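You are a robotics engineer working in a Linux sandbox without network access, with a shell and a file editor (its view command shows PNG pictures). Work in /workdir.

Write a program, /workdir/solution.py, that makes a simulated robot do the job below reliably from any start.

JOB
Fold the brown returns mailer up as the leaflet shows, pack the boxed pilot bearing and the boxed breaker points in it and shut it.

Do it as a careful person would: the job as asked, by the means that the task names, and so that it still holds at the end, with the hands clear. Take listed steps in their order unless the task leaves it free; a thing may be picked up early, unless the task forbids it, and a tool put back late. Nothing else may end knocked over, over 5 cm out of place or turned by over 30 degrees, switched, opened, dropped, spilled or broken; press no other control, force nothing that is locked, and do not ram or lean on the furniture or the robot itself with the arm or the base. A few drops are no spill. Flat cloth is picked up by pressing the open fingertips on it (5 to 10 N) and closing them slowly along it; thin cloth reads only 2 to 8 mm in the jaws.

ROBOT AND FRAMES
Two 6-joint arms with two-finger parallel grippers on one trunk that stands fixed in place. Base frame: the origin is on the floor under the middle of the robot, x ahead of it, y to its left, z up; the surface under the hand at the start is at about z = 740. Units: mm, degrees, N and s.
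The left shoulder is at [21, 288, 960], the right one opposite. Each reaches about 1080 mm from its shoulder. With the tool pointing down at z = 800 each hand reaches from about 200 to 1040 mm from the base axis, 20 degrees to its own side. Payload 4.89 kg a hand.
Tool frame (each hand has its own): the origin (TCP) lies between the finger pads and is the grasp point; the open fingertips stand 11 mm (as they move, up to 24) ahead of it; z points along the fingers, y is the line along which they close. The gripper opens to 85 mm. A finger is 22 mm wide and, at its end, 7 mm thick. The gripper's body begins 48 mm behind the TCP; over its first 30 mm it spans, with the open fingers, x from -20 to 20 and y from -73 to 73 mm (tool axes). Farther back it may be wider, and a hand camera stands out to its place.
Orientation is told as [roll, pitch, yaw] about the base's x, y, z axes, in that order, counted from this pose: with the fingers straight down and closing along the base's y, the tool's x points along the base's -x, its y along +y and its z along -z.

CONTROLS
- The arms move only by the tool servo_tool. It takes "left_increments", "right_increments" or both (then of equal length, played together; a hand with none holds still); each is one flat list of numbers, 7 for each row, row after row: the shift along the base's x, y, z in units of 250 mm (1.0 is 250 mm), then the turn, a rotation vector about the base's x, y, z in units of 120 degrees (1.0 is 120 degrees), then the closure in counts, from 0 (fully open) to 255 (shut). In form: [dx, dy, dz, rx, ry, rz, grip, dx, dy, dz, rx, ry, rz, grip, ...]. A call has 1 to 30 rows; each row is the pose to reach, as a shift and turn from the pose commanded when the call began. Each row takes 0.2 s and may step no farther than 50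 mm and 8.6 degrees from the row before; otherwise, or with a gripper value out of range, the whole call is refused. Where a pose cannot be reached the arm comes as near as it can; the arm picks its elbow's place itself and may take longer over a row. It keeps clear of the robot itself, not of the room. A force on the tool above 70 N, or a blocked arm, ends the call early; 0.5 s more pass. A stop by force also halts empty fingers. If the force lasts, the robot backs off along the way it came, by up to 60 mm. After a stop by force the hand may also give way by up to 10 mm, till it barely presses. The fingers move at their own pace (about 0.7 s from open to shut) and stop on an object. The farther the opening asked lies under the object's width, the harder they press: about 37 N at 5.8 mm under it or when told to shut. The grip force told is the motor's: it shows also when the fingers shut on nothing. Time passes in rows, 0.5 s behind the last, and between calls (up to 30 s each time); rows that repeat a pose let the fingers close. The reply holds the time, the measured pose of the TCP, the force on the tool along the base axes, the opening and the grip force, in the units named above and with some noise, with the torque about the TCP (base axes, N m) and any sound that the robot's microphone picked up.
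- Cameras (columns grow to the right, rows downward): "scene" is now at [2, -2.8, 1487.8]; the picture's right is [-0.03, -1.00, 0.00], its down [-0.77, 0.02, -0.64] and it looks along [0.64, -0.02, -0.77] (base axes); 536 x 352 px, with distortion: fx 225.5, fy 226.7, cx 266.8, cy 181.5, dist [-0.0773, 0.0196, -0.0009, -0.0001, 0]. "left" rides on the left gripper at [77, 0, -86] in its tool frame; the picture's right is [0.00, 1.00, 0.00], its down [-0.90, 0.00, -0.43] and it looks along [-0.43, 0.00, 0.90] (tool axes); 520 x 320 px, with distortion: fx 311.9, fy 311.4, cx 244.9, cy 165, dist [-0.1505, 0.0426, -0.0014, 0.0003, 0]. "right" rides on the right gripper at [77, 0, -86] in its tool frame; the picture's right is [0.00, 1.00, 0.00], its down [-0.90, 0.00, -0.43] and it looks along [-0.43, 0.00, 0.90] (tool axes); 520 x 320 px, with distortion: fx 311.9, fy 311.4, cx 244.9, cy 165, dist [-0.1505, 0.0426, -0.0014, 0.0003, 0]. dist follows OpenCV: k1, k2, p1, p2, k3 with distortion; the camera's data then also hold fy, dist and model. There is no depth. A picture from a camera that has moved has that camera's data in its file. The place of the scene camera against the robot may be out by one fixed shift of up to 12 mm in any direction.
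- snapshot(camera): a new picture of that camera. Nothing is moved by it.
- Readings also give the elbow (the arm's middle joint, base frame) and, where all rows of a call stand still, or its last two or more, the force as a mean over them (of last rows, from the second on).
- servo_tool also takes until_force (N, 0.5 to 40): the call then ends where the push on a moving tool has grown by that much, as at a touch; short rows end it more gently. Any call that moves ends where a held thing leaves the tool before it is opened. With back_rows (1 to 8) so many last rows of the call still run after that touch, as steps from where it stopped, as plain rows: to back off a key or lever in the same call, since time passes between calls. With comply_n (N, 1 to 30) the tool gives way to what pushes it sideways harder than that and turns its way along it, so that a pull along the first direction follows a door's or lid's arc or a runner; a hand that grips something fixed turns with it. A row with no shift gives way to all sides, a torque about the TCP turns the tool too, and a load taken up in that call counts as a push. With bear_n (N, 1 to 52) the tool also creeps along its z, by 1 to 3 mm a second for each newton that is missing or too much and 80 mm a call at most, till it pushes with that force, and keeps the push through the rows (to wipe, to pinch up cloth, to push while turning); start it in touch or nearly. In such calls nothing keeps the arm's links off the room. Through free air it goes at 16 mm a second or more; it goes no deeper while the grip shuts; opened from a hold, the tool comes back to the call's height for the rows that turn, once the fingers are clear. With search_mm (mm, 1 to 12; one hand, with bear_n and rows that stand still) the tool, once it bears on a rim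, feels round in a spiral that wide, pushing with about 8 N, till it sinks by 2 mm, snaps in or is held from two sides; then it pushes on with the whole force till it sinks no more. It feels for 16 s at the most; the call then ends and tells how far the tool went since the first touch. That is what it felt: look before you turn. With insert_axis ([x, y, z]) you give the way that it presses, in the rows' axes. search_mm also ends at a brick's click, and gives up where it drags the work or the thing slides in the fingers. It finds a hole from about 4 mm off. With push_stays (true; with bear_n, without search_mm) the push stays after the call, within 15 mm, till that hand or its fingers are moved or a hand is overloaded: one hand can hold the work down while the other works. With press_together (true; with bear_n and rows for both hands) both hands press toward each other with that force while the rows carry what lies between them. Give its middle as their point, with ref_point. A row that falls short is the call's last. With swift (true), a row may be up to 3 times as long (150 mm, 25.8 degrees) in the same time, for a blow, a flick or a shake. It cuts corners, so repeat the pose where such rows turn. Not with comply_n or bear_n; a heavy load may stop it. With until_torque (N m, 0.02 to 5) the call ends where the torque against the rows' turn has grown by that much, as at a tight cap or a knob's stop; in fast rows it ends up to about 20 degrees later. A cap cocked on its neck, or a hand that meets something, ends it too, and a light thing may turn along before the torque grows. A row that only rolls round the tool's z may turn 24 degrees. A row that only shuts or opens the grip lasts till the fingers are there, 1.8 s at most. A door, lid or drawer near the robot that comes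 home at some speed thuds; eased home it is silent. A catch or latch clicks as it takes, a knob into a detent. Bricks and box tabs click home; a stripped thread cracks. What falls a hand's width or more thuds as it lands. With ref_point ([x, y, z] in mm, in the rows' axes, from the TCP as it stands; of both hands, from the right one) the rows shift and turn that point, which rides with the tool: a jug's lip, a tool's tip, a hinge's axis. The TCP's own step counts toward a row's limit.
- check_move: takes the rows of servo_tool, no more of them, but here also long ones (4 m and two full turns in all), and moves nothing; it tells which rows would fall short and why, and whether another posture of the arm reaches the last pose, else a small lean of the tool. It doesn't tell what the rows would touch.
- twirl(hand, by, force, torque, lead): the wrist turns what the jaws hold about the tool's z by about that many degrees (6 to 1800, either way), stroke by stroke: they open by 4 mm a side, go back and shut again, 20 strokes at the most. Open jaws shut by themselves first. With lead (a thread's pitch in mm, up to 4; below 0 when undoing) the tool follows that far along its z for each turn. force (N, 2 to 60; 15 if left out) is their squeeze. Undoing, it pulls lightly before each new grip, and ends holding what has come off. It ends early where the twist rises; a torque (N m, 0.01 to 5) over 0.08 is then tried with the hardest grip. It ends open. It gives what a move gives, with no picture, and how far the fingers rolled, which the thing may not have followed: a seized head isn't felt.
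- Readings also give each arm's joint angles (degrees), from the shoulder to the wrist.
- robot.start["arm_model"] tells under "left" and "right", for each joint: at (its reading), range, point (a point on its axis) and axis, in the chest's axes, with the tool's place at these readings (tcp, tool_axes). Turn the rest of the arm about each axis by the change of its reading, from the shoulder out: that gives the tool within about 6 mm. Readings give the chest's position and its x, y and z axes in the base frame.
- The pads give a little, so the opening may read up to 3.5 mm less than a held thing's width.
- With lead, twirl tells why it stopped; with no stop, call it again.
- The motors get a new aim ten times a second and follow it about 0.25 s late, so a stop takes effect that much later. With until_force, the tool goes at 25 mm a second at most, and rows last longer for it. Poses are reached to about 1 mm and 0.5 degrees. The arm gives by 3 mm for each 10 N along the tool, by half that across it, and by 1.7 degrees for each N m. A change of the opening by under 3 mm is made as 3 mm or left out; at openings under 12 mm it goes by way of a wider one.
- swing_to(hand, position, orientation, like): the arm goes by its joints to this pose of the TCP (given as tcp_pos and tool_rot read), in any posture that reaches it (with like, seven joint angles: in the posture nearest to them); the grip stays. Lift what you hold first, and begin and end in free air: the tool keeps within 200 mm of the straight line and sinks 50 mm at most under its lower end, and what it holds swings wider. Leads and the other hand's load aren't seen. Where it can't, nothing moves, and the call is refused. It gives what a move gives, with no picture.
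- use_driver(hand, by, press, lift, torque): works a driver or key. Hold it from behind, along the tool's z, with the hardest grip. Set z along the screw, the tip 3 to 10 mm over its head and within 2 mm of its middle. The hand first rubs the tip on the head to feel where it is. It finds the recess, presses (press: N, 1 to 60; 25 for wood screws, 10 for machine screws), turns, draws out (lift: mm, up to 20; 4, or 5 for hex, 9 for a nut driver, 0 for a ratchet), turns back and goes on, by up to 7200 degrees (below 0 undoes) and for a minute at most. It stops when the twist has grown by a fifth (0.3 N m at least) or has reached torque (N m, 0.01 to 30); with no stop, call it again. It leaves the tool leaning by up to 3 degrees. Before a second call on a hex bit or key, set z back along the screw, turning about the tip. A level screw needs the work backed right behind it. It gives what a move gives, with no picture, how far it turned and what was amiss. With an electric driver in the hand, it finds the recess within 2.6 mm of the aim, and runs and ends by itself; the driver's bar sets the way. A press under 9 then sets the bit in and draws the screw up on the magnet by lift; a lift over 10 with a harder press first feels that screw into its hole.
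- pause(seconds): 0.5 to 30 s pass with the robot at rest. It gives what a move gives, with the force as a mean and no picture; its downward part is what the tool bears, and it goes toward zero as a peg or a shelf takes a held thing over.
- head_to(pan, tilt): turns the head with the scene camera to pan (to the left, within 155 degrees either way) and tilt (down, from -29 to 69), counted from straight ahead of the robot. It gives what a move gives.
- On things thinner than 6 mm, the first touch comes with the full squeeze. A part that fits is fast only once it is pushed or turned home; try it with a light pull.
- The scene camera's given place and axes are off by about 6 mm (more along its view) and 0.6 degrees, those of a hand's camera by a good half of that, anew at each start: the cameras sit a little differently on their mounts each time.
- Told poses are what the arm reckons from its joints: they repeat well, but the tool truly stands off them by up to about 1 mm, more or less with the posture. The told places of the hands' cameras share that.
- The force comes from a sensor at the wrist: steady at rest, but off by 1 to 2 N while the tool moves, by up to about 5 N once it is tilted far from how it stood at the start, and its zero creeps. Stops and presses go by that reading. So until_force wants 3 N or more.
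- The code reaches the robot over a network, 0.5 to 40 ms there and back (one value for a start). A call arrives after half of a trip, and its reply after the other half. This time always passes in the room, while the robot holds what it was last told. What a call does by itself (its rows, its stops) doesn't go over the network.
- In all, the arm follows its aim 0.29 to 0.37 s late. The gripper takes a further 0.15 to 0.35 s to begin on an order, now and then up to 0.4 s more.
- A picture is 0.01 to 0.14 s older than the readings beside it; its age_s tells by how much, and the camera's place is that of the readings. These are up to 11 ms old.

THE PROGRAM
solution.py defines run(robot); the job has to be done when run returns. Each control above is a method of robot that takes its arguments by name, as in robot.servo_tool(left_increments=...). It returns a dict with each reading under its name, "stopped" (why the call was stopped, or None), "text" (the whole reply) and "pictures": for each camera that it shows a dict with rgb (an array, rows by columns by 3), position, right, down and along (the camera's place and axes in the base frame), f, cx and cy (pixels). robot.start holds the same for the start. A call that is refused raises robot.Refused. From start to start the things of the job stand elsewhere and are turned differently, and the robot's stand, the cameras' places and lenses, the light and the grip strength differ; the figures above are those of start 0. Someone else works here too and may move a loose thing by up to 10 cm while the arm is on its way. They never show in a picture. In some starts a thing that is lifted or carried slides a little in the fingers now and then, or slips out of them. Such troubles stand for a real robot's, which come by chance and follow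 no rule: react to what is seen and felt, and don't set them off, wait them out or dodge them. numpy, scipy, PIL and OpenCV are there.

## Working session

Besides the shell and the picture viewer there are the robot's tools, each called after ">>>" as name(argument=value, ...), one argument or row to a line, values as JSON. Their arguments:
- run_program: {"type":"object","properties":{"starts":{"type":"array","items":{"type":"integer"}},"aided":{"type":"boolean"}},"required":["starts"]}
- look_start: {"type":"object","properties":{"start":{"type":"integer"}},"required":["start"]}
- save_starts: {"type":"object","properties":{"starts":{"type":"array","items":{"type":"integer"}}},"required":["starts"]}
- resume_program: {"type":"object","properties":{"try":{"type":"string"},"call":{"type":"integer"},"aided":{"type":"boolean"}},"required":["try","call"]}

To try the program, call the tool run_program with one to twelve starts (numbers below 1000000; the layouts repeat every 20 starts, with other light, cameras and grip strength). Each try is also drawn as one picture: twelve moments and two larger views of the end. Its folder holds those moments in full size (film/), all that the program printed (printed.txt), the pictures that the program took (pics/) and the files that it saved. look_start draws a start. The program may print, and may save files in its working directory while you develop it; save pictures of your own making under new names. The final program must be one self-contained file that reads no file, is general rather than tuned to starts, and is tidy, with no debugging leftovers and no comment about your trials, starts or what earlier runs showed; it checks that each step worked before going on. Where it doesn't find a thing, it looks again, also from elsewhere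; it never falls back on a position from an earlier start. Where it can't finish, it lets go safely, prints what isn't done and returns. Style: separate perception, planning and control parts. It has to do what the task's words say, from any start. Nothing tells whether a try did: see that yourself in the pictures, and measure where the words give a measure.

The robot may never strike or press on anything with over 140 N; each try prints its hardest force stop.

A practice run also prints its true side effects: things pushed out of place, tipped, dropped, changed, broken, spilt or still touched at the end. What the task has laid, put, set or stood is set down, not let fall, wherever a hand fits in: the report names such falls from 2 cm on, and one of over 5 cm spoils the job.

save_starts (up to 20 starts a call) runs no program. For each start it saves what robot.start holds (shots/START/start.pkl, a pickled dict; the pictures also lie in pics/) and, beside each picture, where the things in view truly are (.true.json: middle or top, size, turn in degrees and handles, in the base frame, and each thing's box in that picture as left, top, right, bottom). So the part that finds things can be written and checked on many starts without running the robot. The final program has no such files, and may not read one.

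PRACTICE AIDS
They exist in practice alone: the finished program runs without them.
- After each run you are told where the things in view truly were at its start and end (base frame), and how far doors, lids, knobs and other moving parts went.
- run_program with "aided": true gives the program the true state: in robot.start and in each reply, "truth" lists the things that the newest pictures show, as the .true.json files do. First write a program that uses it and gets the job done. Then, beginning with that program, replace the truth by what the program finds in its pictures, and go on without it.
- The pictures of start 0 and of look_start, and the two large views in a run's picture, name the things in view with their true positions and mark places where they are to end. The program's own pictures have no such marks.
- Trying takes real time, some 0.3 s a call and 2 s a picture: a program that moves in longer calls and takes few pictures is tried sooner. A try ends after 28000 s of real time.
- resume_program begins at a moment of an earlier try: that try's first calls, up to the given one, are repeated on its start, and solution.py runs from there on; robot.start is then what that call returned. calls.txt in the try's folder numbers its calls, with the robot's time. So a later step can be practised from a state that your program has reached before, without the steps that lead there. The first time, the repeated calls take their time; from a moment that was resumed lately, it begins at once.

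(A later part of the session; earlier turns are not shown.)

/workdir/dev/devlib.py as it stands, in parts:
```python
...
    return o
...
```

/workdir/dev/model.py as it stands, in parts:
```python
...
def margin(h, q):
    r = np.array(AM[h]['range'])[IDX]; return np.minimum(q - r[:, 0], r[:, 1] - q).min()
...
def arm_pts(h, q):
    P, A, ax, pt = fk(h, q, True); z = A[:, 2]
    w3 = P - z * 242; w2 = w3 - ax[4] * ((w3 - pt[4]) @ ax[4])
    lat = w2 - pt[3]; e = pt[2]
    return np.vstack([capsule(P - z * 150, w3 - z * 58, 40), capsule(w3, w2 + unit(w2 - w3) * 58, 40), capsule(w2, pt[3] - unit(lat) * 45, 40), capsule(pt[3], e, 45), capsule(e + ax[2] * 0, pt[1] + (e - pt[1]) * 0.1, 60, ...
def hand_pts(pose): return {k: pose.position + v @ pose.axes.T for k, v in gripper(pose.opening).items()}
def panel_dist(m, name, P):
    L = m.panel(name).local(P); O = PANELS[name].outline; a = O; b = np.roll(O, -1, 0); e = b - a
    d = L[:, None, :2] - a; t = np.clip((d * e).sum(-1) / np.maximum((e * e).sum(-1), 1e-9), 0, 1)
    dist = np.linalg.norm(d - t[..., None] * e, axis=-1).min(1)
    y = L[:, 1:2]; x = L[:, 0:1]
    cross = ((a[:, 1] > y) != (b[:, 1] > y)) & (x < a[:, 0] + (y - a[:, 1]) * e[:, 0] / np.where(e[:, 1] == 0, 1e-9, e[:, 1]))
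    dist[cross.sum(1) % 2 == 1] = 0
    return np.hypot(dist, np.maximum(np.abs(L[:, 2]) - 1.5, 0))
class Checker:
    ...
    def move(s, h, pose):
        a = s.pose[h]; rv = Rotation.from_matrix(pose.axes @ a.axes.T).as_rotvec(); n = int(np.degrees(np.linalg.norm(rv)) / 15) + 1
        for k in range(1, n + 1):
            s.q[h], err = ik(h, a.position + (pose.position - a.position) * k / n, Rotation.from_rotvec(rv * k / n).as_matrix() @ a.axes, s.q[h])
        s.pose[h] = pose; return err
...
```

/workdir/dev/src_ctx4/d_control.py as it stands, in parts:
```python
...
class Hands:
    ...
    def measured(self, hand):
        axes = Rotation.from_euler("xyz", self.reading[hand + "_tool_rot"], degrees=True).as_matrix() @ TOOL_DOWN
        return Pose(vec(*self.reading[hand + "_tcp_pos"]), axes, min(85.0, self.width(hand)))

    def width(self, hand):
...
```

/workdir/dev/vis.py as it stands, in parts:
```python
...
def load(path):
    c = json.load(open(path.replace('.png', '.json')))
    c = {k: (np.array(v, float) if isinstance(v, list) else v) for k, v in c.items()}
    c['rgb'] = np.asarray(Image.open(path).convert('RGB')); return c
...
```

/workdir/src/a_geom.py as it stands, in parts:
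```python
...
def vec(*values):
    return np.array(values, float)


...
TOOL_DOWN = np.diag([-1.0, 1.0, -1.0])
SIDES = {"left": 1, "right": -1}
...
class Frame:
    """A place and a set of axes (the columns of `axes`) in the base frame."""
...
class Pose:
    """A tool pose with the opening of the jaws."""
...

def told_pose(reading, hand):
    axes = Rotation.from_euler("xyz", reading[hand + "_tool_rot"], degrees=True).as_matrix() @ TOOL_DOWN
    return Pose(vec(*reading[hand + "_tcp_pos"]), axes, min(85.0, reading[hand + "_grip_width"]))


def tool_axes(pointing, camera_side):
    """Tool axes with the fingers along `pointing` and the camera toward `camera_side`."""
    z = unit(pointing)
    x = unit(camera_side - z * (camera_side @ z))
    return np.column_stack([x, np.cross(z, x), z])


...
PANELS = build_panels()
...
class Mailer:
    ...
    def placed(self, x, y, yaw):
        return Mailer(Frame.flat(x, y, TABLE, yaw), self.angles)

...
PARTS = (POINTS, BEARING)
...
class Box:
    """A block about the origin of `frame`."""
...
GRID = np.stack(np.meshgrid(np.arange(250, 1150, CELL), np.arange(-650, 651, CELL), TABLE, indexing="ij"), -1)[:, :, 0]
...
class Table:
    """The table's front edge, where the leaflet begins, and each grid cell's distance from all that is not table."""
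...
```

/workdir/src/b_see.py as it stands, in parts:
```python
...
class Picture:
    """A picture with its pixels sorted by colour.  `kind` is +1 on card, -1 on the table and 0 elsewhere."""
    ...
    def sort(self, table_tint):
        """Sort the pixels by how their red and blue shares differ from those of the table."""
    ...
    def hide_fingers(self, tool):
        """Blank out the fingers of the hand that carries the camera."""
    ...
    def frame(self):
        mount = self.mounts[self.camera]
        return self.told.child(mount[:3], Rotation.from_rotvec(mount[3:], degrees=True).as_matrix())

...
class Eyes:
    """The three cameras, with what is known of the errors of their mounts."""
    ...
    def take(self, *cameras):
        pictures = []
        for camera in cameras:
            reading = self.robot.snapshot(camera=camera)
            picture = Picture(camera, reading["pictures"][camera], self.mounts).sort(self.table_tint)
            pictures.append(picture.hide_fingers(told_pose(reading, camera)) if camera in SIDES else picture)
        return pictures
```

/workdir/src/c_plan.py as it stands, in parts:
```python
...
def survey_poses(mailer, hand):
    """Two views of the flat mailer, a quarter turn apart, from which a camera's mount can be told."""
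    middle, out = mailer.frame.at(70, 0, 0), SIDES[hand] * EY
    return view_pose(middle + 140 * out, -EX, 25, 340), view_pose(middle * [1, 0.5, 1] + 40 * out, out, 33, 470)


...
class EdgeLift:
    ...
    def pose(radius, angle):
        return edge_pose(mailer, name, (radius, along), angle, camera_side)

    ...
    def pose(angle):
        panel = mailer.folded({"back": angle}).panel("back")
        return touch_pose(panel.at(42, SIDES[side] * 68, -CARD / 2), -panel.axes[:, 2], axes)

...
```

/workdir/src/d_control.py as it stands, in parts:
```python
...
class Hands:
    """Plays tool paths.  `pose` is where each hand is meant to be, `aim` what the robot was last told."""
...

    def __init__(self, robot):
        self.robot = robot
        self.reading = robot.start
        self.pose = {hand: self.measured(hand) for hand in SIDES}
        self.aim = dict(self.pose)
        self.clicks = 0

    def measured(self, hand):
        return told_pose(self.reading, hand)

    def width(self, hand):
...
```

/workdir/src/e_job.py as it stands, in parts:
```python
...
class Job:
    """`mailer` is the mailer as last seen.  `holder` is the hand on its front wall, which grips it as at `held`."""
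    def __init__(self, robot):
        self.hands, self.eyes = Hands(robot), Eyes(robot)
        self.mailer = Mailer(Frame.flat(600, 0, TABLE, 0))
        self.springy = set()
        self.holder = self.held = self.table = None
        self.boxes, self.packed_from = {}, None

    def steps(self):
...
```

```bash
            ("fold the right ears in", lambda: self.fold_ears("right")),
            ("roll the right side in", lambda: self.roll_side("right")),
            ("roll the left side in", lambda: self.roll_side("left")),
            *[(f"pack the {part.name}", lambda part=part: self.pack(part)) for part in PARTS],
            ("fold the right wing in", lambda: self.fold_wing("right")),
            ("fold the left wing in", lambda: self.fold_wing("left")),
            ("tuck the lid in", self.shut_lid),
        ]

    def run(self):
        steps = self.steps()
        for index, (name, step) in enumerate(steps):
            if checkpoint(self, index, name): continue  # dev
            if not self.attempt(name, step):
                self.withdraw("left", "right")
                print("Not done:", "; ".join(name for name, _ in steps[index:]))
                return
        print("The mailer is folded, packed and shut.")

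    def attempt(self, name, step):
        for _ in range(ATTEMPTS):
            try:
                step()
                return True
            except (Trouble, self.hands.robot.Refused) as trouble:
                print(f"Could not {name}: {trouble}")
                st(self, 'TROUBLE %s' % trouble)  # dev
                self.withdraw(*[hand for hand in SIDES if hand != self.holder])
        return False

    # ---- looking -----------------------------------------------------------------------

    def look(self, *cameras, unsure=None):
        """Bring the mailer up to date from the scene camera and these; `unsure` lists angles to try for creases."""
        pictures = self.eyes.take("scene", *cameras)
        found = locate_mailer(self.mailer, pictures, sorted(self.springy))
        if found is None:
            free = [hand for hand in SIDES if hand != self.holder]
            self.withdraw(*free)
            pictures = self.eyes.take("scene", *free)
            found = locate_mailer(self.mailer, pictures, sorted(self.springy), shift=204.0, swing=90.0)
            self.mailer = found or self.mailer
            raise Trouble("the mailer had to be sought")
        for name, angles in (unsure or {}).items():
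            found = scan_crease(found, name, angles, pictures)
        self.mailer = fit_mailer(found, pictures, sorted(self.springy)) if unsure else found
        seen(self, pictures)  # dev
        return pictures

    def watch(self, *hands, unsure=None):
        self.hands.move({hand: [watch_pose(self.mailer, hand)] for hand in hands}, settle=1)
        return self.look(*hands, unsure=unsure)

    def note(self, angles, springy=True):
        """Record where creases should now stand, and whether they are free to spring about."""
        self.mailer = self.mailer.folded(angles)
        self.springy = self.springy | set(angles) if springy else self.springy - set(angles)

    def seek(self, part, pictures):
        for picture in pictures:
            box = find_part(part, picture, self.mailer)
            if box:
                seen_part(part, box, picture)  # dev
                return box
        return None

    def find(self, part):
        """Find a part on the table: with the scene camera, or else from over either side."""
        box = self.seek(part, self.eyes.take("scene"))
        for x, distance in ((640, 470), (720, 420), (540, 420)):
            if box is None:
                views = {h: [view_pose(vec(x, s * 340, TABLE), -EX, 25, distance)] for h, s in SIDES.items()}
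                self.hands.move(views, settle=1)
                box = self.seek(part, self.eyes.take("left", "right", "scene"))
        expect(box, f"the {part.name} is not to be seen")
        return box

    # ---- holding -----------------------------------------------------------------------

    def gripping(self, hand, thickness=CARD):
        return abs(self.hands.width(hand) - thickness) < 1.5 + 0.05 * thickness

    def hold(self, hand, angle):
        """Have this hand hold the front wall at `angle`, taking it over from the other one if need be."""
        hands = self.hands
        if self.holder and not self.gripping(self.holder):
            self.let_go()
        if self.holder == OTHER[hand]:
            self.bend_front(85)
            grip = front_grip(self.mailer, hand, 85, 30)
            hands.go(hand, grip.backed(60).moved(30 * EZ), grip.backed(45))
            hands.go(hand, grip, step=20)
            hands.jaws(SHUT, hand)
            expect(self.gripping(hand), "the front wall was missed")
            self.let_go()
            self.take_front(hand, 85)
        elif self.holder is None:
            self.watch("left", "right", unsure={"front": range(20, 96, 5)} if "front" in self.springy else None)
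            self.grip_front(hand, np.clip(self.mailer.angle("front") + 12, 50, 90))
        self.bend_front(angle)

    def grip_front(self, hand, angle):
        grip = front_grip(self.mailer, hand, angle, 50)
        self.hands.go(hand, grip.backed(40).moved(30 * EZ), grip.backed(40))
        self.hands.go(hand, grip, step=15)
        self.hands.jaws(SHUT, hand)
        expect(self.gripping(hand), "the front wall was missed")
        self.take_front(hand, angle)

    def take_front(self, hand, angle):
        self.holder, self.held = hand, self.mailer
        self.note({"front": angle}, springy=False)
        st(self, 'holding')  # dev

    def bend_front(self, angle):
        if abs(angle - self.mailer.angle("front")) > 1:
            angles = sweep(self.mailer.angle("front"), angle, 7)
            self.hands.go(self.holder, *[front_grip(self.held, self.holder, a) for a in angles])
            self.note({"front": angle}, springy=False)

    def carry(self, x):
        """Slide the mailer by its front wall to lie straight, `x` ahead of the robot."""
        goal = self.mailer.placed(x, 0, 0)
        if not self.mailer.frame.near(goal.frame, 10, 3):
            grip = self.mailer.frame.local(self.held.frame.origin)
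            self.held = goal.placed(*goal.frame.place(grip)[:2], self.held.frame.yaw - self.mailer.frame.yaw)
            self.mailer = goal
            self.hands.go(self.holder, front_grip(self.held, self.holder, goal.angle("front")), step=12, twist=4)
            expect(self.gripping(self.holder), "the front wall slipped out")

    def let_go(self):
        if self.holder:
            hand, self.holder = self.holder, None
            self.hands.jaws(26, hand)
            self.hands.go(hand, self.hands.pose[hand].backed(65))
            if all(self.mailer.angle(side + " inner") < 80 for side in SIDES):
                self.note({"front": 45})

    def withdraw(self, *hands):
        """Open these hands and take them straight back and up, whatever they were doing."""
        for hand in hands:
            try:
                if hand == self.holder:
                    self.let_go()
                pose = self.hands.pose[hand]
                if pose.position[2] < TABLE + 260:
                    pose = pose.opened(min(85.0, self.hands.width(hand) + 14))
                    self.hands.go(hand, pose, pose, pose.backed(30), step=10)
                    pose = pose.backed(80)
                    self.hands.go(hand, pose, pose.moved(max(0, TABLE + 260 - pose.position[2]) * EZ))
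                self.hands.go(hand, watch_pose(self.mailer, hand))
            except (Trouble, self.hands.robot.Refused) as trouble:
                print(f"The {hand} hand was held up: {trouble}")

    # ---- getting ready -----------------------------------------------------------------

    def survey(self):
        """Find the flat mailer, and calibrate the cameras on it."""
        self.eyes.mounts.update({camera: np.zeros(6) for camera in CAMERAS})
        first = self.eyes.take("scene")
        before = locate_mailer(search_mailer(self.mailer, first, 240.0, 180.0), first)
        expect(before, "the mailer is not to be seen")
        self.mailer, pictures = before, []
        for views in zip(*[survey_poses(before, hand) for hand in SIDES]):
            self.hands.move({hand: [view] for hand, view in zip(SIDES, views)}, settle=2)
            pictures += self.eyes.take(*SIDES)
        scene = self.eyes.take("scene")
        expect(fit_mailer(before, scene).frame.near(before.frame, 4, 1.5), "the mailer was moved")
        rough = locate_mailer(before, pictures, shift=36.0, swing=6.0)
        expect(rough, "the mailer is not to be seen")
        self.mailer = calibrate(rough, before, pictures + scene)
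        seen(self, pictures + scene); log('      mounts', {k: v.round(1).tolist() for k, v in self.eyes.mounts.items()})  # dev
        expect(all(agreement(self.mailer, [picture]) > 0.6 for picture in pictures + scene), "the views do not agree")
        self.table = map_table(scene[0], self.mailer)
        self.boxes = {part: self.seek(part, scene + pictures) or self.find(part) for part in PARTS}
        log('      table', self.table.front, self.table.back, stations(self.table))  # dev

    def make_room(self):
        """Set any part that lies in the way of the folding aside."""
        for part in PARTS:
            area = work_area(self.mailer, self.table)
            if area[tuple(grid_cell(self.boxes[part].frame.origin))] < 45:
                others = [box for other, box in self.boxes.items() if other is not part]
                spot = parking_spot(self.boxes[part], area, self.table, others)
                expect(spot is not None, "there is no room")
                hand, box = self.pick(part)
                down = self.hands.pose[hand].moved(spot - box.frame.origin * [1, 1, 0] - TABLE * EZ)
                self.hands.go(hand, self.hands.pose[hand].moved(18 * EZ), down.moved(18 * EZ), step=20)
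                self.set_down(hand, down, box.size[1], 16)
                self.hands.go(hand, self.hands.pose[hand].backed(130), settle=1)
                self.boxes[part] = self.seek(part, self.eyes.take(hand)) or self.find(part)
                expect(area[tuple(grid_cell(self.boxes[part].frame.origin))] >= 45, f"the {part.name} is still in the way")

    def straighten(self):
        """Slide the flat mailer under two fingertips to where it is folded."""
        hands, x = self.hands, stations(self.table)[0]
        for _ in range(4):
            aimed = self.mailer
            hands.move({hand: [drag_pose(aimed, hand).moved(70 * EZ)] for hand in SIDES}, settle=1)
            self.look("left", "right")
            if self.mailer.frame.near(aimed.placed(x, 0, 0).frame, 15, 5):
                return
            if self.mailer.frame.near(aimed.frame, 25, 12):
                hands.move({hand: [drag_pose(self.mailer, hand).moved(8 * EZ)] for hand in SIDES})
                hands.move({hand: [drag_pose(self.mailer, hand).moved(-7 * EZ)] for hand in SIDES}, step=6, settle=1)
                st(self, 'pressed')  # dev
                path = drag_path(self.mailer, x)
                hands.move({hand: [drag_pose(m, hand).moved(-7 * EZ) for m in path] for hand in SIDES}, step=14, settle=1)
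                st(self, 'dragged')  # dev
                self.mailer = path[-1]
        raise Trouble("the mailer does not come straight")

    # ---- folding -----------------------------------------------------------------------

    def lift_edge(self, hand, lift):
        self.hands.go(hand, lift.beside.moved(20 * EZ))
        self.hands.go(hand, lift.beside, step=8, settle=2)
        self.hands.go(hand, *lift.bite, step=5, settle=2)
        st(self, 'bite')  # dev
        self.hands.go(hand, *lift.lift, step=9)
        st(self, 'lifted')  # dev
        self.hands.go(hand, *lift.release, step=12)

    def raise_front(self):
        hands = self.hands

        def plan():
            return edge_lift(self.mailer, "front", WALL, 30, 1, 80, 8)

        self.straighten()
        aimed = self.mailer
        pin = pin_pose(aimed, "left", (5, 20))
        hands.move({"left": [pin.moved(60 * EZ), pin.moved(8 * EZ)], "right": [plan().beside.moved(110 * EZ)]})
        hands.go("left", pin.moved(-15 * EZ), step=8, settle=2)
        self.look("right", unsure={"front": range(0, 61, 5)} if "front" in self.springy else None)
        expect(self.mailer.frame.near(aimed.frame, 12, 5), "the mailer was moved")
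        if self.mailer.angle("front") < 25:
            self.lift_edge("right", plan())
            self.note({"front": 35})
            hands.go("right", hands.pose["right"].backed(8))
        self.grip_front("right", 48)
        hands.go("left", pin.moved(30 * EZ), pin.backed(130))
        self.bend_front(80)

    def raise_back(self):
        """Raise the back wall by its ear, and fold it so far over that it springs back to upright."""
        hands, ear = self.hands, "left back ear"

        def plan():
            return edge_lift(self.mailer, ear, EAR, -25, 1, 75, 7)

        self.hold("right", 80)
        self.carry(stations(self.table)[1])
        hands.go("left", plan().beside.moved(110 * EZ), settle=1)
        self.look("left", unsure={ear: range(0, 61, 5)} if ear in self.springy else None)
        if self.mailer.angle(ear) < 25:
            self.lift_edge("left", plan())
            self.note({ear: 35})
        mailer = self.mailer
        grip = back_ear_grip(mailer, "left", 0, 52, 40)
        hands.go("left", hands.pose["left"].backed(15), grip.backed(45))
        closing = [back_ear_grip(mailer, "left", 0, 56, 26).backed(6), back_ear_grip(mailer, "left", 0, 60, 10)]
        hands.go("left", grip.backed(15), *closing, step=8)
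        hands.jaws(SHUT, "left")
        st(self, 'ear grip')  # dev
        expect(self.gripping("left"), "the back ear was missed")
        hands.go("left", *[back_ear_grip(mailer, "left", a, 60 * (1 - ramp(a, 10, 90))) for a in sweep(0, 96, 6)])
        st(self, 'wall up')  # dev
        self.bend_front(60)
        self.let_go()
        hands.go("right", hands.pose["right"].moved(vec(0, -130, 30)), watch_pose(mailer, "right"))
        hands.go("left", *[overfold_grip(mailer, "left", a) for a in sweep(96, 140, 5)])
        hands.go("left", *[overfold_grip(mailer, "left", a) for a in sweep(140, 164, 2)], settle=1)
        st(self, 'over')  # dev
        hands.go("left", *[overfold_grip(mailer, "left", a) for a in sweep(164, 92, 5)])
        hands.jaws(30, "left")
        hands.go("left", hands.pose["left"].backed(60), hands.pose["left"].backed(60).moved(vec(0, 40, 110)))
        self.note({"back": 88, "front": 37, ear: -10, "right back ear": -28, "lid": 0})
        self.hold("right", 75)
        expect(self.mailer.angle("back") > 72, "the back wall did not stay up")

    def fold_ears(self, side):
        hands = self.hands
        self.hold(OTHER[side], 75)
        self.carry(stations(self.table)[2])
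        self.watch(side)
        for wall in ("back", "front"):
            push, leave = ear_push(self.mailer, side, wall)
            hands.go(side, push[0].moved(vec(0, SIDES[side] * 40, 40)), push[0])
            hands.go(side, *push[1:], step=14)
            st(self, wall + ' ear')  # dev
            hands.go(side, *leave, step=25)
            self.note({f"{side} {wall} ear": 86})
        nudge = wall_nudge(self.mailer, side)
        hands.go(side, nudge[0].moved(vec(0, SIDES[side] * 30, 30)), *nudge[:2])
        hands.go(side, nudge[2], step=8, settle=1)
        hands.go(side, *nudge[3:], step=20)
        self.note({"back": 89})
        hands.go(side, hands.pose[side].moved(vec(-40, SIDES[side] * 20, 90)))
        pictures = self.watch(side)
        for ear in (side + " back ear", side + " front ear"):
            expect(scan_crease(self.mailer, ear, (86, 20, -10), pictures).angle(ear) > 50, f"the {ear} sticks out")

    def roll_side(self, side):
        hands, holder = self.hands, OTHER[side]
        locked = self.mailer.angle(holder + " inner") > 80
        wall, tip = (90, 7) if locked else (60, 10)
        if self.holder != holder:
            self.hold(holder, 90)
            self.watch(side)
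        roll = side_roll(self.mailer, side)
        hands.move({holder: [front_grip(tipped(self.held, side, tip), holder, wall)], side: roll.beside}, step=30)
        hands.go(side, *roll.under, step=15)
        st(self, 'under')  # dev
        hands.move({holder: [front_grip(self.held, holder, max(wall, 80))], side: roll.start}, step=10)
        hands.move({holder: [front_grip(self.held, holder, 90)], side: roll.over})
        self.note({"front": 90}, springy=False)
        st(self, 'over')  # dev
        hands.go(side, *roll.astride, step=6, twist=5)
        st(self, 'astride')  # dev
        clicks = hands.clicks
        hands.go(side, *roll.squeeze, settle=4)
        st(self, 'squeezed')  # dev
        doubled = self.gripping(side, 9.4)
        rim = rim_pose(self.mailer, side)
        hands.go(side, *roll.leave, rim.moved(14 * EZ), settle=2)
        expect(doubled, "the side did not fold double")
        hands.go(side, rim.moved(-11 * EZ), step=4, settle=2)
        st(self, 'rim')  # dev
        hands.go(side, rim.moved(70 * EZ))
        expect(hands.clicks > clicks, "the tabs did not click home")
        walls = ("front", "back", *[f"{side} {name}" for name in ("front ear", "back ear", "outer", "top", "inner")])
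        self.note(dict.fromkeys(walls, 90), springy=False)
        hands.go(side, rim.moved(vec(-40, SIDES[side] * 50, 130)))

    # ---- packing -----------------------------------------------------------------------

    def pick(self, part):
        """Grip a part where it lies, with the hand on its side; returns that hand and the part's place."""
        hands, box = self.hands, self.boxes[part]
        hand = "left" if box.frame.origin[1] > 0 else "right"
        for _ in range(5):
            hover = part_grip(box, hand).opened(85.0).backed(120)
            high = max(0.0, hands.pose[hand].position[2] - hover.position[2])
            hands.go(hand, hover.moved(min(high, 140) * EZ), hover, settle=1)
            aimed, box = box, self.seek(part, self.eyes.take(hand))
            if box is None:
                hands.go(hand, hover.backed(140))
                box = self.find(part)
            elif box.frame.near(aimed.frame, 25, 360):
                break
        self.boxes[part], grip = box, part_grip(box, hand)
        hands.go(hand, grip.backed(box.size[2] + 12))
        expect(not hands.touch(hand, grip.position - hands.pose[hand].position, 6), f"the {part.name} was moved")
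        hands.jaws(SHUT, hand)
        st(self, 'picked')  # dev
        expect(self.gripping(hand, box.size[1] - 1), f"the {part.name} was missed")
        return hand, box

    def set_down(self, hand, pose, width, play):
        """Lower a held part to `pose`, or till it bears, and open the jaws by `play`."""
        hands = self.hands
        expect(self.gripping(hand, width - 1), "the part slipped out")
        hands.touch(hand, pose.position - hands.pose[hand].position, 5)
        st(self, 'down')  # dev
        hands.go(hand, hands.pose[hand].opened(width + play), settle=3)
        hands.go(hand, hands.pose[hand].backed(25), step=12)

    def pack(self, part):
        hands = self.hands
        self.let_go()
        hands.move({hand: [watch_pose(self.mailer, hand)] for hand in SIDES})
        hand, box = self.pick(part)
        side, width = OTHER.get(self.packed_from, hand), box.size[1]
        rest = part_rest(self.mailer, side, width)
        gate = Pose(self.mailer.frame.at(-25, SIDES[hand] * 230, 115), rest.axes, SHUT)
        hands.go(hand, hands.pose[hand].backed(60), gate, step=30, settle=1)
        expect(self.gripping(hand, width - 1), "the part slipped out")
        self.look(OTHER[hand])
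        rest = part_rest(self.mailer, side, width)
        hands.go(hand, rest.backed(95).moved(-20 * self.mailer.frame.axes[:, 0]), rest.backed(82), step=30)
        expect(not hands.touch(hand, 45 * rest.axes[:, 2], 6), "the part met the rim")
        self.set_down(hand, rest, width, 7)
        hands.go(hand, rest.opened(width + 7).backed(110), step=15)
        self.packed_from = side
        hands.go(hand, hands.pose[hand].moved(vec(-40, 0, 40)))
        self.watch(hand)

    # ---- shutting ----------------------------------------------------------------------

    def fold_wing(self, side):
        hands, holder, wing = self.hands, OTHER[side], side + " wing"
        grip = side_grip(self.mailer, holder, 30)
        hands.go(holder, grip.backed(60).moved(30 * EZ), grip.backed(45))
        hands.go(holder, grip, step=15)
        hands.jaws(SHUT, holder)
        expect(self.gripping(holder, 9.4), "the side wall was missed")
        push, leave = wing_push(self.mailer, side)
        hands.go(side, push[0].moved(vec(-60, SIDES[side] * 50, 60)), push[0])
        hands.go(side, *push[1:], step=14, settle=1)
        st(self, 'wing')  # dev
        hands.go(side, *leave, step=25)
        self.note({wing: 86})
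        hands.jaws(28, holder)
        hands.move({holder: [hands.pose[holder].backed(70)], side: [hands.pose[side].moved(vec(-40, 0, 40))]})
        pictures = self.watch("left", "right")
        expect(scan_crease(self.mailer, wing, (86, 30, 0), pictures).angle(wing) > 50, f"the {wing} sticks out")

    def shut_lid(self):
        hands, mailer = self.hands, self.mailer
        pin, grip = rim_pin(mailer, "right"), tuck_grip(mailer, "left", 0, 0, 36)
        hands.move({"right": [pin.backed(110), pin.backed(60), pin.moved(15 * EZ)], "left": [grip.backed(110), grip.backed(60)]})
        hands.move({"right": [pin.moved(-14 * EZ)], "left": [grip]}, step=10, settle=1)
        hands.jaws(SHUT, "left")
        st(self, 'pinned')  # dev
        expect(self.gripping("left") and hands.force("right")[2] > 15, "the tuck flap was missed")
        hands.go("left", *[tuck_grip(mailer, "left", -40 * a / 112, a) for a in sweep(0, 112, 10)])
        st(self, 'tuck')  # dev
        hands.go("left", *[tuck_grip(mailer, "left", -40 + 45 * s, 112 - 57 * s) for s in sweep(0, 1, 0.15)])
        hands.jaws(40, "left")
        hands.go("left", hands.pose["left"].backed(55))
        self.note({"tuck": 55, "lid": -2})
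        path = lid_path(mailer, "left")
        hands.go("left", hands.pose["left"].moved(70 * EZ), path[0].moved(85 * EZ), path[0].moved(30 * EZ))
        hands.go("left", path[0], step=10)
        for pose in path[1:]:
            hands.go("left", pose, step=8, twist=4, settle=1)
            st(self, 'lid')  # dev
        hands.go("left", hands.pose["left"].moved(15 * EZ), step=4)
        hands.move({"left": [hands.pose["left"].moved(80 * EZ)], "right": [pin.moved(10 * EZ), pin.backed(80)]})
        self.note({"lid": 90})
        self.note({"tuck": 90, "left wing": 90, "right wing": 90}, springy=False)
        self.watch("left", "right", unsure={"lid": range(0, 96, 5)})
        expect(self.mailer.angle("lid") > 84, "the lid did not stay shut")


def run(robot):
    robot = Counted(robot)  # dev
    Job(robot).run()
EOF
python3 - <<'EOF'
p='/workdir/src/b_see.py'; t=open(p).read()
t=t.replace('''def fit_mailer(guess, pictures, creases=(), calibrate=False):
    """Move the mailer and the named creases, and the cameras if asked, till the outlines lie on the edges."""
    mounts = pictures[0].mounts
    cameras = CAMERAS if calibrate else ()
''','''def fit_mailer(guess, pictures, creases=(), cameras=()):
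    """Move the mailer, the named creases and the named cameras till the outlines lie on the edges."""
    mounts = pictures[0].mounts
''')
t=t.replace('''    values = np.zeros(len(spread))
''','''    values = np.concatenate([np.zeros(len(spread) - 6 * len(cameras)), *[mounts[camera] for camera in cameras]]) / spread
''')
t=t.replace('''def agreement(''','''def calibrate(by_hands, by_scene, pictures):
    """Settle the camera mounts on the flat mailer, given where the hand cameras and the scene camera place it."""
    scene = next(picture for picture in pictures if picture.camera == "scene")
    scene.mounts["scene"][:3] += (by_hands.frame.origin - by_scene.frame.origin) @ scene.told.axes
    return fit_mailer(by_hands, pictures, cameras=CAMERAS)


def agreement(''')
open(p,'w').write(t)
EOF
cat > dev/devlib.py <<'EOF'
import pickle, base64
def log(*a):
    with open('log.txt', 'a') as f: print(*a, file=f)
TN = {'inner wall': 'inner', 'wall top': 'top', 'outer wall': 'outer', 'lid wing': 'wing', 'front wall': 'front', 'back wall': 'back', 'tuck flap': 'tuck', 'brown returns mailer ': ''}
TRUE = {}; SHOWN = {}; RESUME = None; STOP = 99; CALLS = [0]; NOW = {}; SHOT = []
def absorb(r):
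    NOW.clear(); NOW['t'] = r.get('time_s', 0)
    for t in r.get('truth') or []:
        n = t['name']
        if 'now' in t:
            for a, b in TN.items(): n = n.replace(a, b)
            TRUE[n] = t['now']
        elif 'centre' in t: TRUE['@' + n] = t
class Counted:
    def __init__(s, r): s.r = r; s.start = r.start; s.Refused = r.Refused; absorb(r.start)
    def __getattr__(s, k):
        def call(**a):
            CALLS[0] += 1; out = getattr(s.r, k)(**a); absorb(out)
            if k == 'snapshot': SHOT.append((a['camera'], out))
            return out
        return call
def sh(n): return n.replace('left ', 'L').replace('right ', 'R').replace('front ear', 'fe').replace('back ear', 'be')
def st(J, tag):
    L = J.hands.reading; t = TRUE.get('@brown returns mailer')
    ch = {k: v for k, v in sorted(TRUE.items()) if k[0] != '@' and abs(v - SHOWN.get(k, 0)) >= 2.5}; SHOWN.update(ch)
    f = lambda h: '%s%s w%.1f' % (h[0].upper(), str(np.round(L[h + '_wrist_force']).astype(int).tolist()).replace(' ', ''), L[h + '_grip_width'])
    log('  %-9s t%.0f' % (tag, L['time_s']), f('left'), f('right'), *['%s=%.0f' % (sh(k), v) for k, v in ch.items()], '| %.0f %.0f %.0f y%.0f t%.0f' % (*t['centre'], t['yaw'] + 90, t['tilt']) if t else '')
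def seen(J, pictures):
    m = J.mailer; t = TRUE.get('@brown returns mailer'); f = m.frame; SEEN = globals().setdefault('SEEN', [0]); SEEN[0] += 1
    e = 'err %+.1f %+.1f %+.1f' % (*(f.origin - t['centre'])[:2], wrap(f.yaw - t['yaw'] - 90)) if t else ''
    log('  seen%d t%.0f %.0f %.0f y%.1f' % (SEEN[0], NOW['t'], *f.origin[:2], f.yaw), e, *['%s=%.0f/%.0f' % (sh(k), m.angle(k), TRUE.get(k, 0)) for k in sorted(J.springy)])
    pickle.dump({'mailer': (f.origin, f.yaw, m.angles), 'springy': J.springy, 'mounts': J.eyes.mounts, 'tint': J.eyes.table_tint, 'true': TRUE, 'shots': SHOT[-len(pictures):]}, open('seen%02d.pkl' % SEEN[0], 'wb'))
def seen_part(part, box, picture):
    t = TRUE.get('@' + part.name); f = box.frame
    log('  %s by %s %.0f %.0f y%.0f' % (part.colour, picture.camera, *f.origin[:2], f.yaw), box.size if box.size != part.stances[0] else '', 'err %+.1f %+.1f %+.0f' % (*(f.origin - t['centre'])[:2], wrap(f.yaw - t['yaw'], 90 if part is BEARING else 180)) if t else '')
def flat(o):
    if hasattr(o, '__dataclass_fields__'): return ('@', type(o).__name__, {k: flat(getattr(o, k)) for k in o.__dataclass_fields__})
    if isinstance(o, dict): return ('@', 'dict', [(flat(k), flat(v)) for k, v in o.items()])
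    return o
def full(o):
    if isinstance(o, tuple) and len(o) == 3 and isinstance(o[0], str) and o[0] == '@':
        if o[1] == 'dict': return {full(k): full(v) for k, v in o[2]}
        o = globals()[o[1]](**{k: full(v) for k, v in o[2].items()})
        return next(p for p in PARTS if p == o) if isinstance(o, Part) else o
    return o
def checkpoint(J, index, name):
    if RESUME:
        S = pickle.loads(base64.b64decode(RESUME))
        if index < S['index']: return True
        if index == S['index']:
            vars(J).update(full(S['job'])); J.hands.pose = full(S['pose']); J.hands.aim = dict(J.hands.pose); J.eyes.mounts.update(S['mounts']); J.eyes.table_tint = S['tint']; CALLS[0] = S['calls']
    if index >= STOP: return True
    log('== %d %s (call %d)' % (index, name, CALLS[0]))
    pickle.dump({'index': index, 'calls': CALLS[0], 'job': flat({k: v for k, v in vars(J).items() if k not in ('hands', 'eyes')}), 'pose': flat(J.hands.pose), 'mounts': J.eyes.mounts, 'tint': J.eyes.table_tint}, open('state%02d.pkl' % index, 'wb'))
def heard(r):
    if r.get('heard'): log('  ** t=%.1f' % r['time_s'], r['heard'])
EOF
cat > dev/build.py <<'EOF'
import sys, glob, re, base64, pickle
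# usage: build.py final | build.py dev [stop=K] [resume=RUN:K] [extra.py]
mode = sys.argv[1]; out = []
for f in sorted(glob.glob('/workdir/src/*.py')):
    t = ''.join(l for l in open(f) if not re.match(r'from [a-z]_\w+ import', l))
    if mode == 'final': t = ''.join(l for l in t.splitlines(True) if not l.rstrip().endswith('# dev'))
    out.append(t.strip('\n') + '\n')
if mode != 'final':
    out.append(open('/workdir/dev/devlib.py').read())
    for a in sys.argv[2:]:
        if a.startswith('stop='): out.append('STOP = %s\n' % a[5:])
        elif a.startswith('resume='):
            r, k = a[7:].split(':'); d = glob.glob('/workdir/runs/%s_*' % r)[0]; b = open('%s/state%02d.pkl' % (d, int(k)), 'rb').read()
            out.append('RESUME = %r\nEyes.__init__ = lambda s, r: vars(s).update(robot=r, mounts={})\n' % base64.b64encode(b)); print(d, 'call', pickle.loads(b)['calls'])
        else: out.append(open(a).read())
open('/workdir/solution.py', 'w').write('\n\n'.join(out))
compile(open('/workdir/solution.py').read(), 'solution.py', 'exec')
EOF
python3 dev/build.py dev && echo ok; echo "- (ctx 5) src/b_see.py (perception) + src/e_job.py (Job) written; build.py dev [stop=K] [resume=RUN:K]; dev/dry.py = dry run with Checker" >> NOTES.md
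```

```text
ok
```

```bash
cd /workdir && cat > dev/dry.py <<'EOF'
import sys, glob, re, json, inspect, collections; sys.path[:0] = ['/workdir/dev']
import model
G = {'__name__': 'sol'}; sys.modules['sol'] = type(sys)('sol')
for f in sorted(glob.glob('/workdir/src/*.py')):
    exec(compile(''.join('\n' if re.match(r'from [a-z]_\w+ import', l) else l for l in open(f)), f, 'exec'), G)
for n in ('log', 'st', 'seen', 'seen_part', 'heard', 'checkpoint', 'expect'): G[n] = lambda *a: None
globals().update({k: v for k, v in G.items() if not k.startswith('__')})
def dry(start, front, verbose=('IK', 'BODY', 'LIMIT', 'HANDS', 'table', 'panel')):
    T = {t['name']: t for t in json.load(open(f'/workdir/shots/{start}/pics/000_scene.true.json'))['things']}
    C = model.Checker(); found = collections.OrderedDict()
    class H(Hands):
        def __init__(s):
            s.pose = {h: Pose(C.pose[h].position, C.pose[h].axes, 85.) for h in SIDES}; s.clicks = 0; s.n = 0; s.robot = type('R', (), {'Refused': KeyError})
        def width(s, h): return s.pose[h].opening
        def force(s, h): return vec(0, 0, 30)
        def _play(s, rows, options):
            lines = [fr.lineno for fr in inspect.stack(0) if fr.filename.endswith('e_job.py')]; key = (lines[0], lines[1] if len(lines) > 1 else 0); s.n += len(rows) + 3
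            for row in rows:
                fast = {h: np.linalg.norm(row[h].position - s.pose[h].position) > 21 for h in row}; s.pose.update(row); pts = {}; bad = found.setdefault(key, {})
                def note(k, v): bad[k] = min(bad.get(k, 1e9), round(v))
                for h, p in s.pose.items():
                    if h in row:
                        err = C.move(h, p); q = C.q[h]; w3 = p.position - p.axes[:, 2] * 242
                        if err > 1: note(h[0] + ' IK', -err)
                        if model.margin(h, q) < 6: note(h[0] + ' LIMIT', model.margin(h, q))
                        if q[2] > 155: note(h[0] + ' BODY elbow', 157 - q[2])
                        if q[3] > 253: note(h[0] + ' BODY wrist', 256 - q[3])
                        if w3[0] < 235 and w3[2] < 935: note(h[0] + ' BODY x', w3[0] - 225)
                    P = model.hand_pts(p); P['arm'] = model.arm_pts(h, C.q[h]); pts[h] = np.vstack(list(P.values()))
                    if h not in row: continue
                    for k, Q in P.items():
                        if k in ('cam', 'arm', 'body') and Q[:, 2].min() < 770: note(h[0] + ' %s/table' % k, Q[:, 2].min() - 740)
                        Q = Q[np.linalg.norm(Q - J.mailer.frame.origin, axis=1) < 300][::3]
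                        if len(Q) and (fast[h] or k in ('cam', 'arm', 'body')) and 'panel' in verbose:
                            for name in PANELS:
                                d = model.panel_dist(J.mailer, name, Q).min()
                                if d < 7: note('%s %s/%s' % (h[0], k, name), d)
                d = model.cKDTree(pts['left'][::2]).query(pts['right'][::2], distance_upper_bound=40)[0].min()
                if d < 30: note('HANDS', d)
    J = Job.__new__(Job); G['Hands'] = lambda r: H(); G['Eyes'] = lambda r: type('E', (), {'take': lambda *a: []})(); J.__init__(None)
    t = T['brown returns mailer']; J.mailer = J.mailer.placed(*t['centre'][:2], t['yaw'] + 90)
    J.boxes = {p: Box(Frame.flat(*T[p.name]['centre'], T[p.name]['yaw']), p.stances[0]) for p in PARTS}
    J.table = Table(front, front + 480, np.where((GRID[..., 0] > front + 70) & (abs(GRID[..., 1]) < 520), 99., 0))
    J.look = lambda *a, **k: []; J.gripping = lambda *a: True; J.seek = lambda p, _: J.boxes[p]; G['scan_crease'] = lambda m, *a: m
    def survey():
        for views in zip(*[survey_poses(J.mailer, h) for h in SIDES]): J.hands.move({h: [v] for h, v in zip(SIDES, views)})
    J.survey = survey
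    for name, step in J.steps()[:int(sys.argv[3]) if len(sys.argv) > 3 else 99]: step()
    src = open('/workdir/src/e_job.py').read().split('\n')
    print('start', start, 'rows', J.hands.n, 'secs', J.hands.n * .2)
    for (a, b), bad in found.items():
        if bad: print(' ', a, b, src[a - 1].strip()[:60], bad)
if __name__ == '__main__': dry(int(sys.argv[1]), int(sys.argv[2]))
EOF
(time python3 dev/dry.py 14 375) 2>&1 | cut -c1-260 > /tmp/d1 & python3 dev/dry.py 10 525 2>&1 | cut -c1-260 > /tmp/d2; wait; cat /tmp/d1; grep -E "start|IK|BODY|LIMIT|HANDS|Error" /tmp/d2
```

```text
Traceback (most recent call last):
  File "/workdir/dev/dry.py", line 53, in <module>
    if __name__ == '__main__': dry(int(sys.argv[1]), int(sys.argv[2]))
                               ~~~^^^^^^^^^^^^^^^^^^^^^^^^^^^^^^^^^^^^
  File "/workdir/dev/dry.py", line 48, in dry
    for name, step in J.steps()[:int(sys.argv[3]) if len(sys.argv) > 3 else 99]: step()
                                                                                 ~~~~^^
  File "/workdir/dev/dry.py", line 46, in survey
    for views in zip(*[survey_poses(J.mailer, h) for h in SIDES]): J.hands.move({h: [v] for h, v in zip(SIDES, views)})
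                                                                   ~~~~~~~~~~~~^^^^^^^^^^^^^^^^^^^^^^^^^^^^^^^^^^^^^^^^
  File "/workdir/src/d_control.py", line 52, in move
    stopped = self._play(batch, options)
  File "/workdir/dev/dry.py", line 17, in _play
    lines = [fr.lineno for fr in inspect.stack(0) if fr.filename.endswith('e_job.py')]; key = (lines[0], lines[1] if len(lines) > 1 else 0); s.n += len(rows) + 3
                                                                                               ~~~~~^^^
IndexError: list index out of range

real	0m0.816s
user	0m0.646s
sys	0m0.071s
IndexError: list index out of range
```

```bash
cd /workdir && sed -i "s/if fr.filename.endswith('e_job.py')\]; key/if fr.filename.endswith('e_job.py')] or [1]; key/" dev/dry.py
export OMP_NUM_THREADS=1 OPENBLAS_NUM_THREADS=1
(time python3 dev/dry.py 14 375) 2>&1 | cut -c1-260 > /tmp/d1 & python3 dev/dry.py 10 525 2>&1 | cut -c1-260 > /tmp/d2; wait; cat /tmp/d1; grep -E "start|IK|BODY|LIMIT|HANDS|Error" /tmp/d2
```

```text
start 14 rows 1923 secs 384.6
  263 0 hands.move({"left": [pin.moved(60 * EZ), pin.moved(8 * EZ)], {'HANDS': 28}
  246 268 self.hands.go(hand, lift.beside.moved(20 * EZ)) {'HANDS': 29}
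  247 268 self.hands.go(hand, lift.beside, step=8, settle=2) {'HANDS': 21}
  248 268 self.hands.go(hand, *lift.bite, step=5, settle=2) {'HANDS': 19}
  250 268 self.hands.go(hand, *lift.lift, step=9) {'HANDS': 23}
  301 0 hands.go("right", hands.pose["right"].moved(vec(0, -130, 30) {'r BODY elbow': 1}
  457 0 hands.go("left", pose, step=8, twist=4, settle=1) {'l body/tuck': 0}
  460 0 hands.move({"left": [hands.pose["left"].moved(80 * EZ)], "ri {'l link/tuck': 1}

real	0m30.338s
user	0m30.254s
sys	0m0.060s
start 10 rows 1848 secs 369.6
  263 0 hands.move({"left": [pin.moved(60 * EZ), pin.moved(8 * EZ)], {'HANDS': 28}
  246 268 self.hands.go(hand, lift.beside.moved(20 * EZ)) {'HANDS': 29}
  247 268 self.hands.go(hand, lift.beside, step=8, settle=2) {'HANDS': 21}
  248 268 self.hands.go(hand, *lift.bite, step=5, settle=2) {'HANDS': 19}
  250 268 self.hands.go(hand, *lift.lift, step=9) {'HANDS': 23}
```

>>> run_program(
  starts=[0],
  aided=true,
)

```text
start 0: the program crashed; ended at 4 s after 3 calls; force stops 0; side effects: none; picture: runs/041_start0/film.png
truly, at the start (base frame, mm): brown returns mailer middle [596.0, -83.0, 741.0], turned -93.0 degrees; boxed pilot bearing middle [669.0, 228.0, 749.0], turned -128.0 degrees; brown returns mailer inside top [600.0, -83.0, 743.0], turned -93.0 degrees; boxed breaker points middle [590.0, -372.0, 749.0], turned -87.0 degrees; brown returns mailer left inner wall middle [606.0, 106.0, 741.0], turned to -0.0 degrees (shut 90.0, open 0.0); brown returns mailer left wall top middle [604.0, 72.0, 741.0], turned to -0.0 degrees (shut 90.0, open 0.0); brown returns mailer left front ear middle [520.0, 29.0, 741.0], turned to -0.0 degrees (shut 90.0, open 0.0); brown returns mailer left outer wall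 middle [602.0, 37.0, 741.0], turned to -0.0 degrees (shut 90.0, open 0.0); brown returns mailer right inner wall middle [586.0, -271.0, 741.0], turned to -0.0 degrees (shut 90.0, open 0.0); brown returns mailer right wall top middle [587.0, -237.0, 741.0], turned to -0.0 degrees (shut 90.0, open 0.0); brown returns mailer left back ear middle [683.0, 20.0, 741.0], turned to 0.0 degrees (shut 90.0, open 0.0); brown returns mailer right outer wall middle [589.0, -202.0, 741.0], turned to -0.0 degrees (shut 90.0, open 0.0); brown returns mailer front wall middle [513.0, -78.0, 741.0], turned to 0.0 degrees (shut 90.0, open 0.0); brown returns mailer right back ear middle [671.0, -194.0, 741.0], turned to 0.0 degrees (shut 90.0, open 0.0); brown returns mailer right front ear middle [508.0, -186.0, 741.0], turned to -0.0 degrees (shut 90.0, open 0.0); brown returns mailer left lid wing middle [765.0, 9.0, 741.0], turned to 0.0 degrees (shut 90.0, open 0.0)
truly, at the end (base frame, mm): brown returns mailer middle [596.0, -83.0, 741.0], turned -93.0 degrees; boxed pilot bearing middle [669.0, 228.0, 749.0], turned -128.0 degrees; brown returns mailer inside top [600.0, -83.0, 743.0], turned -93.0 degrees; boxed breaker points middle [590.0, -372.0, 749.0], turned -87.0 degrees; brown returns mailer right wall top middle [587.0, -237.0, 741.0], turned to -0.0 degrees (shut 90.0, open 0.0); brown returns mailer left outer wall middle [602.0, 37.0, 741.0], turned to -0.0 degrees (shut 90.0, open 0.0); brown returns mailer left wall top middle [604.0, 72.0, 741.0], turned to -0.0 degrees (shut 90.0, open 0.0); brown returns mailer right outer wall middle [589.0, -202.0, 741.0], turned to -0.0 degrees (shut 90.0, open 0.0); brown returns mailer right inner wall middle [586.0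, -271.0, 741.0], turned to -0.0 degrees (shut 90.0, open 0.0); brown returns mailer left inner wall middle [606.0, 106.0, 741.0], turned to -0.0 degrees (shut 90.0, open 0.0); brown returns mailer left front ear middle [520.0, 29.0, 741.0], turned to -0.0 degrees (shut 90.0, open 0.0); brown returns mailer right front ear middle [508.0, -186.0, 741.0], turned to -0.0 degrees (shut 90.0, open 0.0); brown returns mailer right back ear middle [671.0, -194.0, 741.0], turned to 0.0 degrees (shut 90.0, open 0.0); brown returns mailer left back ear middle [683.0, 20.0, 741.0], turned to 0.0 degrees (shut 90.0, open 0.0); brown returns mailer front wall middle [513.0, -78.0, 741.0], turned to 0.0 degrees (shut 90.0, open 0.0); brown returns mailer back wall middle [679.0, -87.0, 741.0], turned to -0.0 degrees (shut 90.0, open 0.0)
truly, parts that move: brown returns mailer left inner wall turns from 90 (shut) to 0 (open) degrees: -0 at the start, -0 to -0 on the way, -0 at the end; brown returns mailer left wall top turns from 90 (shut) to 0 (open) degrees: -0 at the start, -0 to -0 on the way, -0 at the end; brown returns mailer left front ear turns from 90 (shut) to 0 (open) degrees: -0 at the start, -0 to -0 on the way, -0 at the end; brown returns mailer left outer wall turns from 90 (shut) to 0 (open) degrees: -0 at the start, -0 to -0 on the way, -0 at the end; brown returns mailer right inner wall turns from 90 (shut) to 0 (open) degrees: -0 at the start, -0 to -0 on the way, -0 at the end; brown returns mailer right wall top turns from 90 (shut) to 0 (open) degrees: -0 at the start, -0 to -0 on the way, -0 at the end; brown returns mailer left back ear turns from 90 (shut) to 0 (open) degrees: 0 at the start, 0 to 0 on the way, 0 at the end; brown returns mailer right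 outer wall turns from 90 (shut) to 0 (open) degrees: -0 at the start, -0 to -0 on the way, -0 at the end
Traceback (most recent call last):
  File "solution.py", line 1543, in run
    Job(robot).run()
    ~~~~~~~~~~~~~~^^
  File "solution.py", line 1118, in run
    if not self.attempt(name, step):
           ~~~~~~~~~~~~^^^^^^^^^^^^
  File "solution.py", line 1127, in attempt
    step()
    ~~~~^^
  File "solution.py", line 1270, in survey
    pictures += self.eyes.take(*SIDES)
                ~~~~~~~~~~~~~~^^^^^^^^
  File "solution.py", line 626, in take
    pictures.append(picture.hide_fingers(told_pose(reading, camera)) if camera in SIDES else picture)
                                         ~~~~~~~~~^^^^^^^^^^^^^^^^^
  File "solution.py", line 112, in told_pose
    axes = Rotation.from_euler("xyz", reading[hand + "_tool_rot"], degrees=True).as_matrix() @ TOOL_DOWN
                                      ~~~~~~~^^^^^^^^^^^^^^^^^^^^
KeyError: 'left_tool_rot'
```

```bash
cd /workdir && cut -c1-200 runs/041_start0/log.txt
```

```text
== 0 find the mailer and the parts (call 0)
      share 0.97 [(216, 6)]
```

```bash
cd /workdir && python3 - <<'EOF'
p='/workdir/src/b_see.py'; t=open(p).read()
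t=t.replace('''    def __init__(self, robot):
        self.robot = robot
        self.mounts''','''    def __init__(self, robot, hands):
        self.robot, self.hands = robot, hands
        self.mounts''')
t=t.replace('''            reading = self.robot.snapshot(camera=camera)
            picture = Picture(camera, reading["pictures"][camera], self.mounts).sort(self.table_tint)
            pictures.append(picture.hide_fingers(told_pose(reading, camera)) if camera in SIDES else picture)
''','''            data = self.robot.snapshot(camera=camera)["pictures"][camera]
            picture = Picture(camera, data, self.mounts).sort(self.table_tint)
            pictures.append(picture.hide_fingers(self.hands.measured(camera)) if camera in SIDES else picture)
''')
open(p,'w').write(t)
p='/workdir/src/a_geom.py'; t=open(p).read()
a=t.index('def told_pose'); b=t.index('def tool_axes('); t=t[:a]+t[b:]
open(p,'w').write(t)
p='/workdir/src/d_control.py'; t=open(p).read()
t=t.replace('''        return told_pose(self.reading, hand)
''','''        axes = Rotation.from_euler("xyz", self.reading[hand + "_tool_rot"], degrees=True).as_matrix() @ TOOL_DOWN
        return Pose(vec(*self.reading[hand + "_tcp_pos"]), axes, min(85.0, self.width(hand)))
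''')
open(p,'w').write(t)
p='/workdir/src/e_job.py'; t=open(p).read()
t=t.replace('''        self.hands, self.eyes = Hands(robot), Eyes(robot)
''','''        self.hands = Hands(robot)
        self.eyes = Eyes(robot, self.hands)
''')
open(p,'w').write(t)
EOF
sed -i "s/Eyes.__init__ = lambda s, r: vars(s).update(robot=r, mounts={})/Eyes.__init__ = lambda s, r, h: vars(s).update(robot=r, hands=h, mounts={})/" dev/build.py
sed -i "s/G\['Eyes'\] = lambda r:/G['Eyes'] = lambda r, h:/" dev/dry.py
sed -i "s/'shots': SHOT\[-len(pictures):\]/'shots': [(c, r['pictures'][c]) for c, r in SHOT[-len(pictures):]], 'tools': {h: flat(J.hands.measured(h)) for h in SIDES}/" dev/devlib.py
python3 dev/build.py dev
```

```text
(no output)
```

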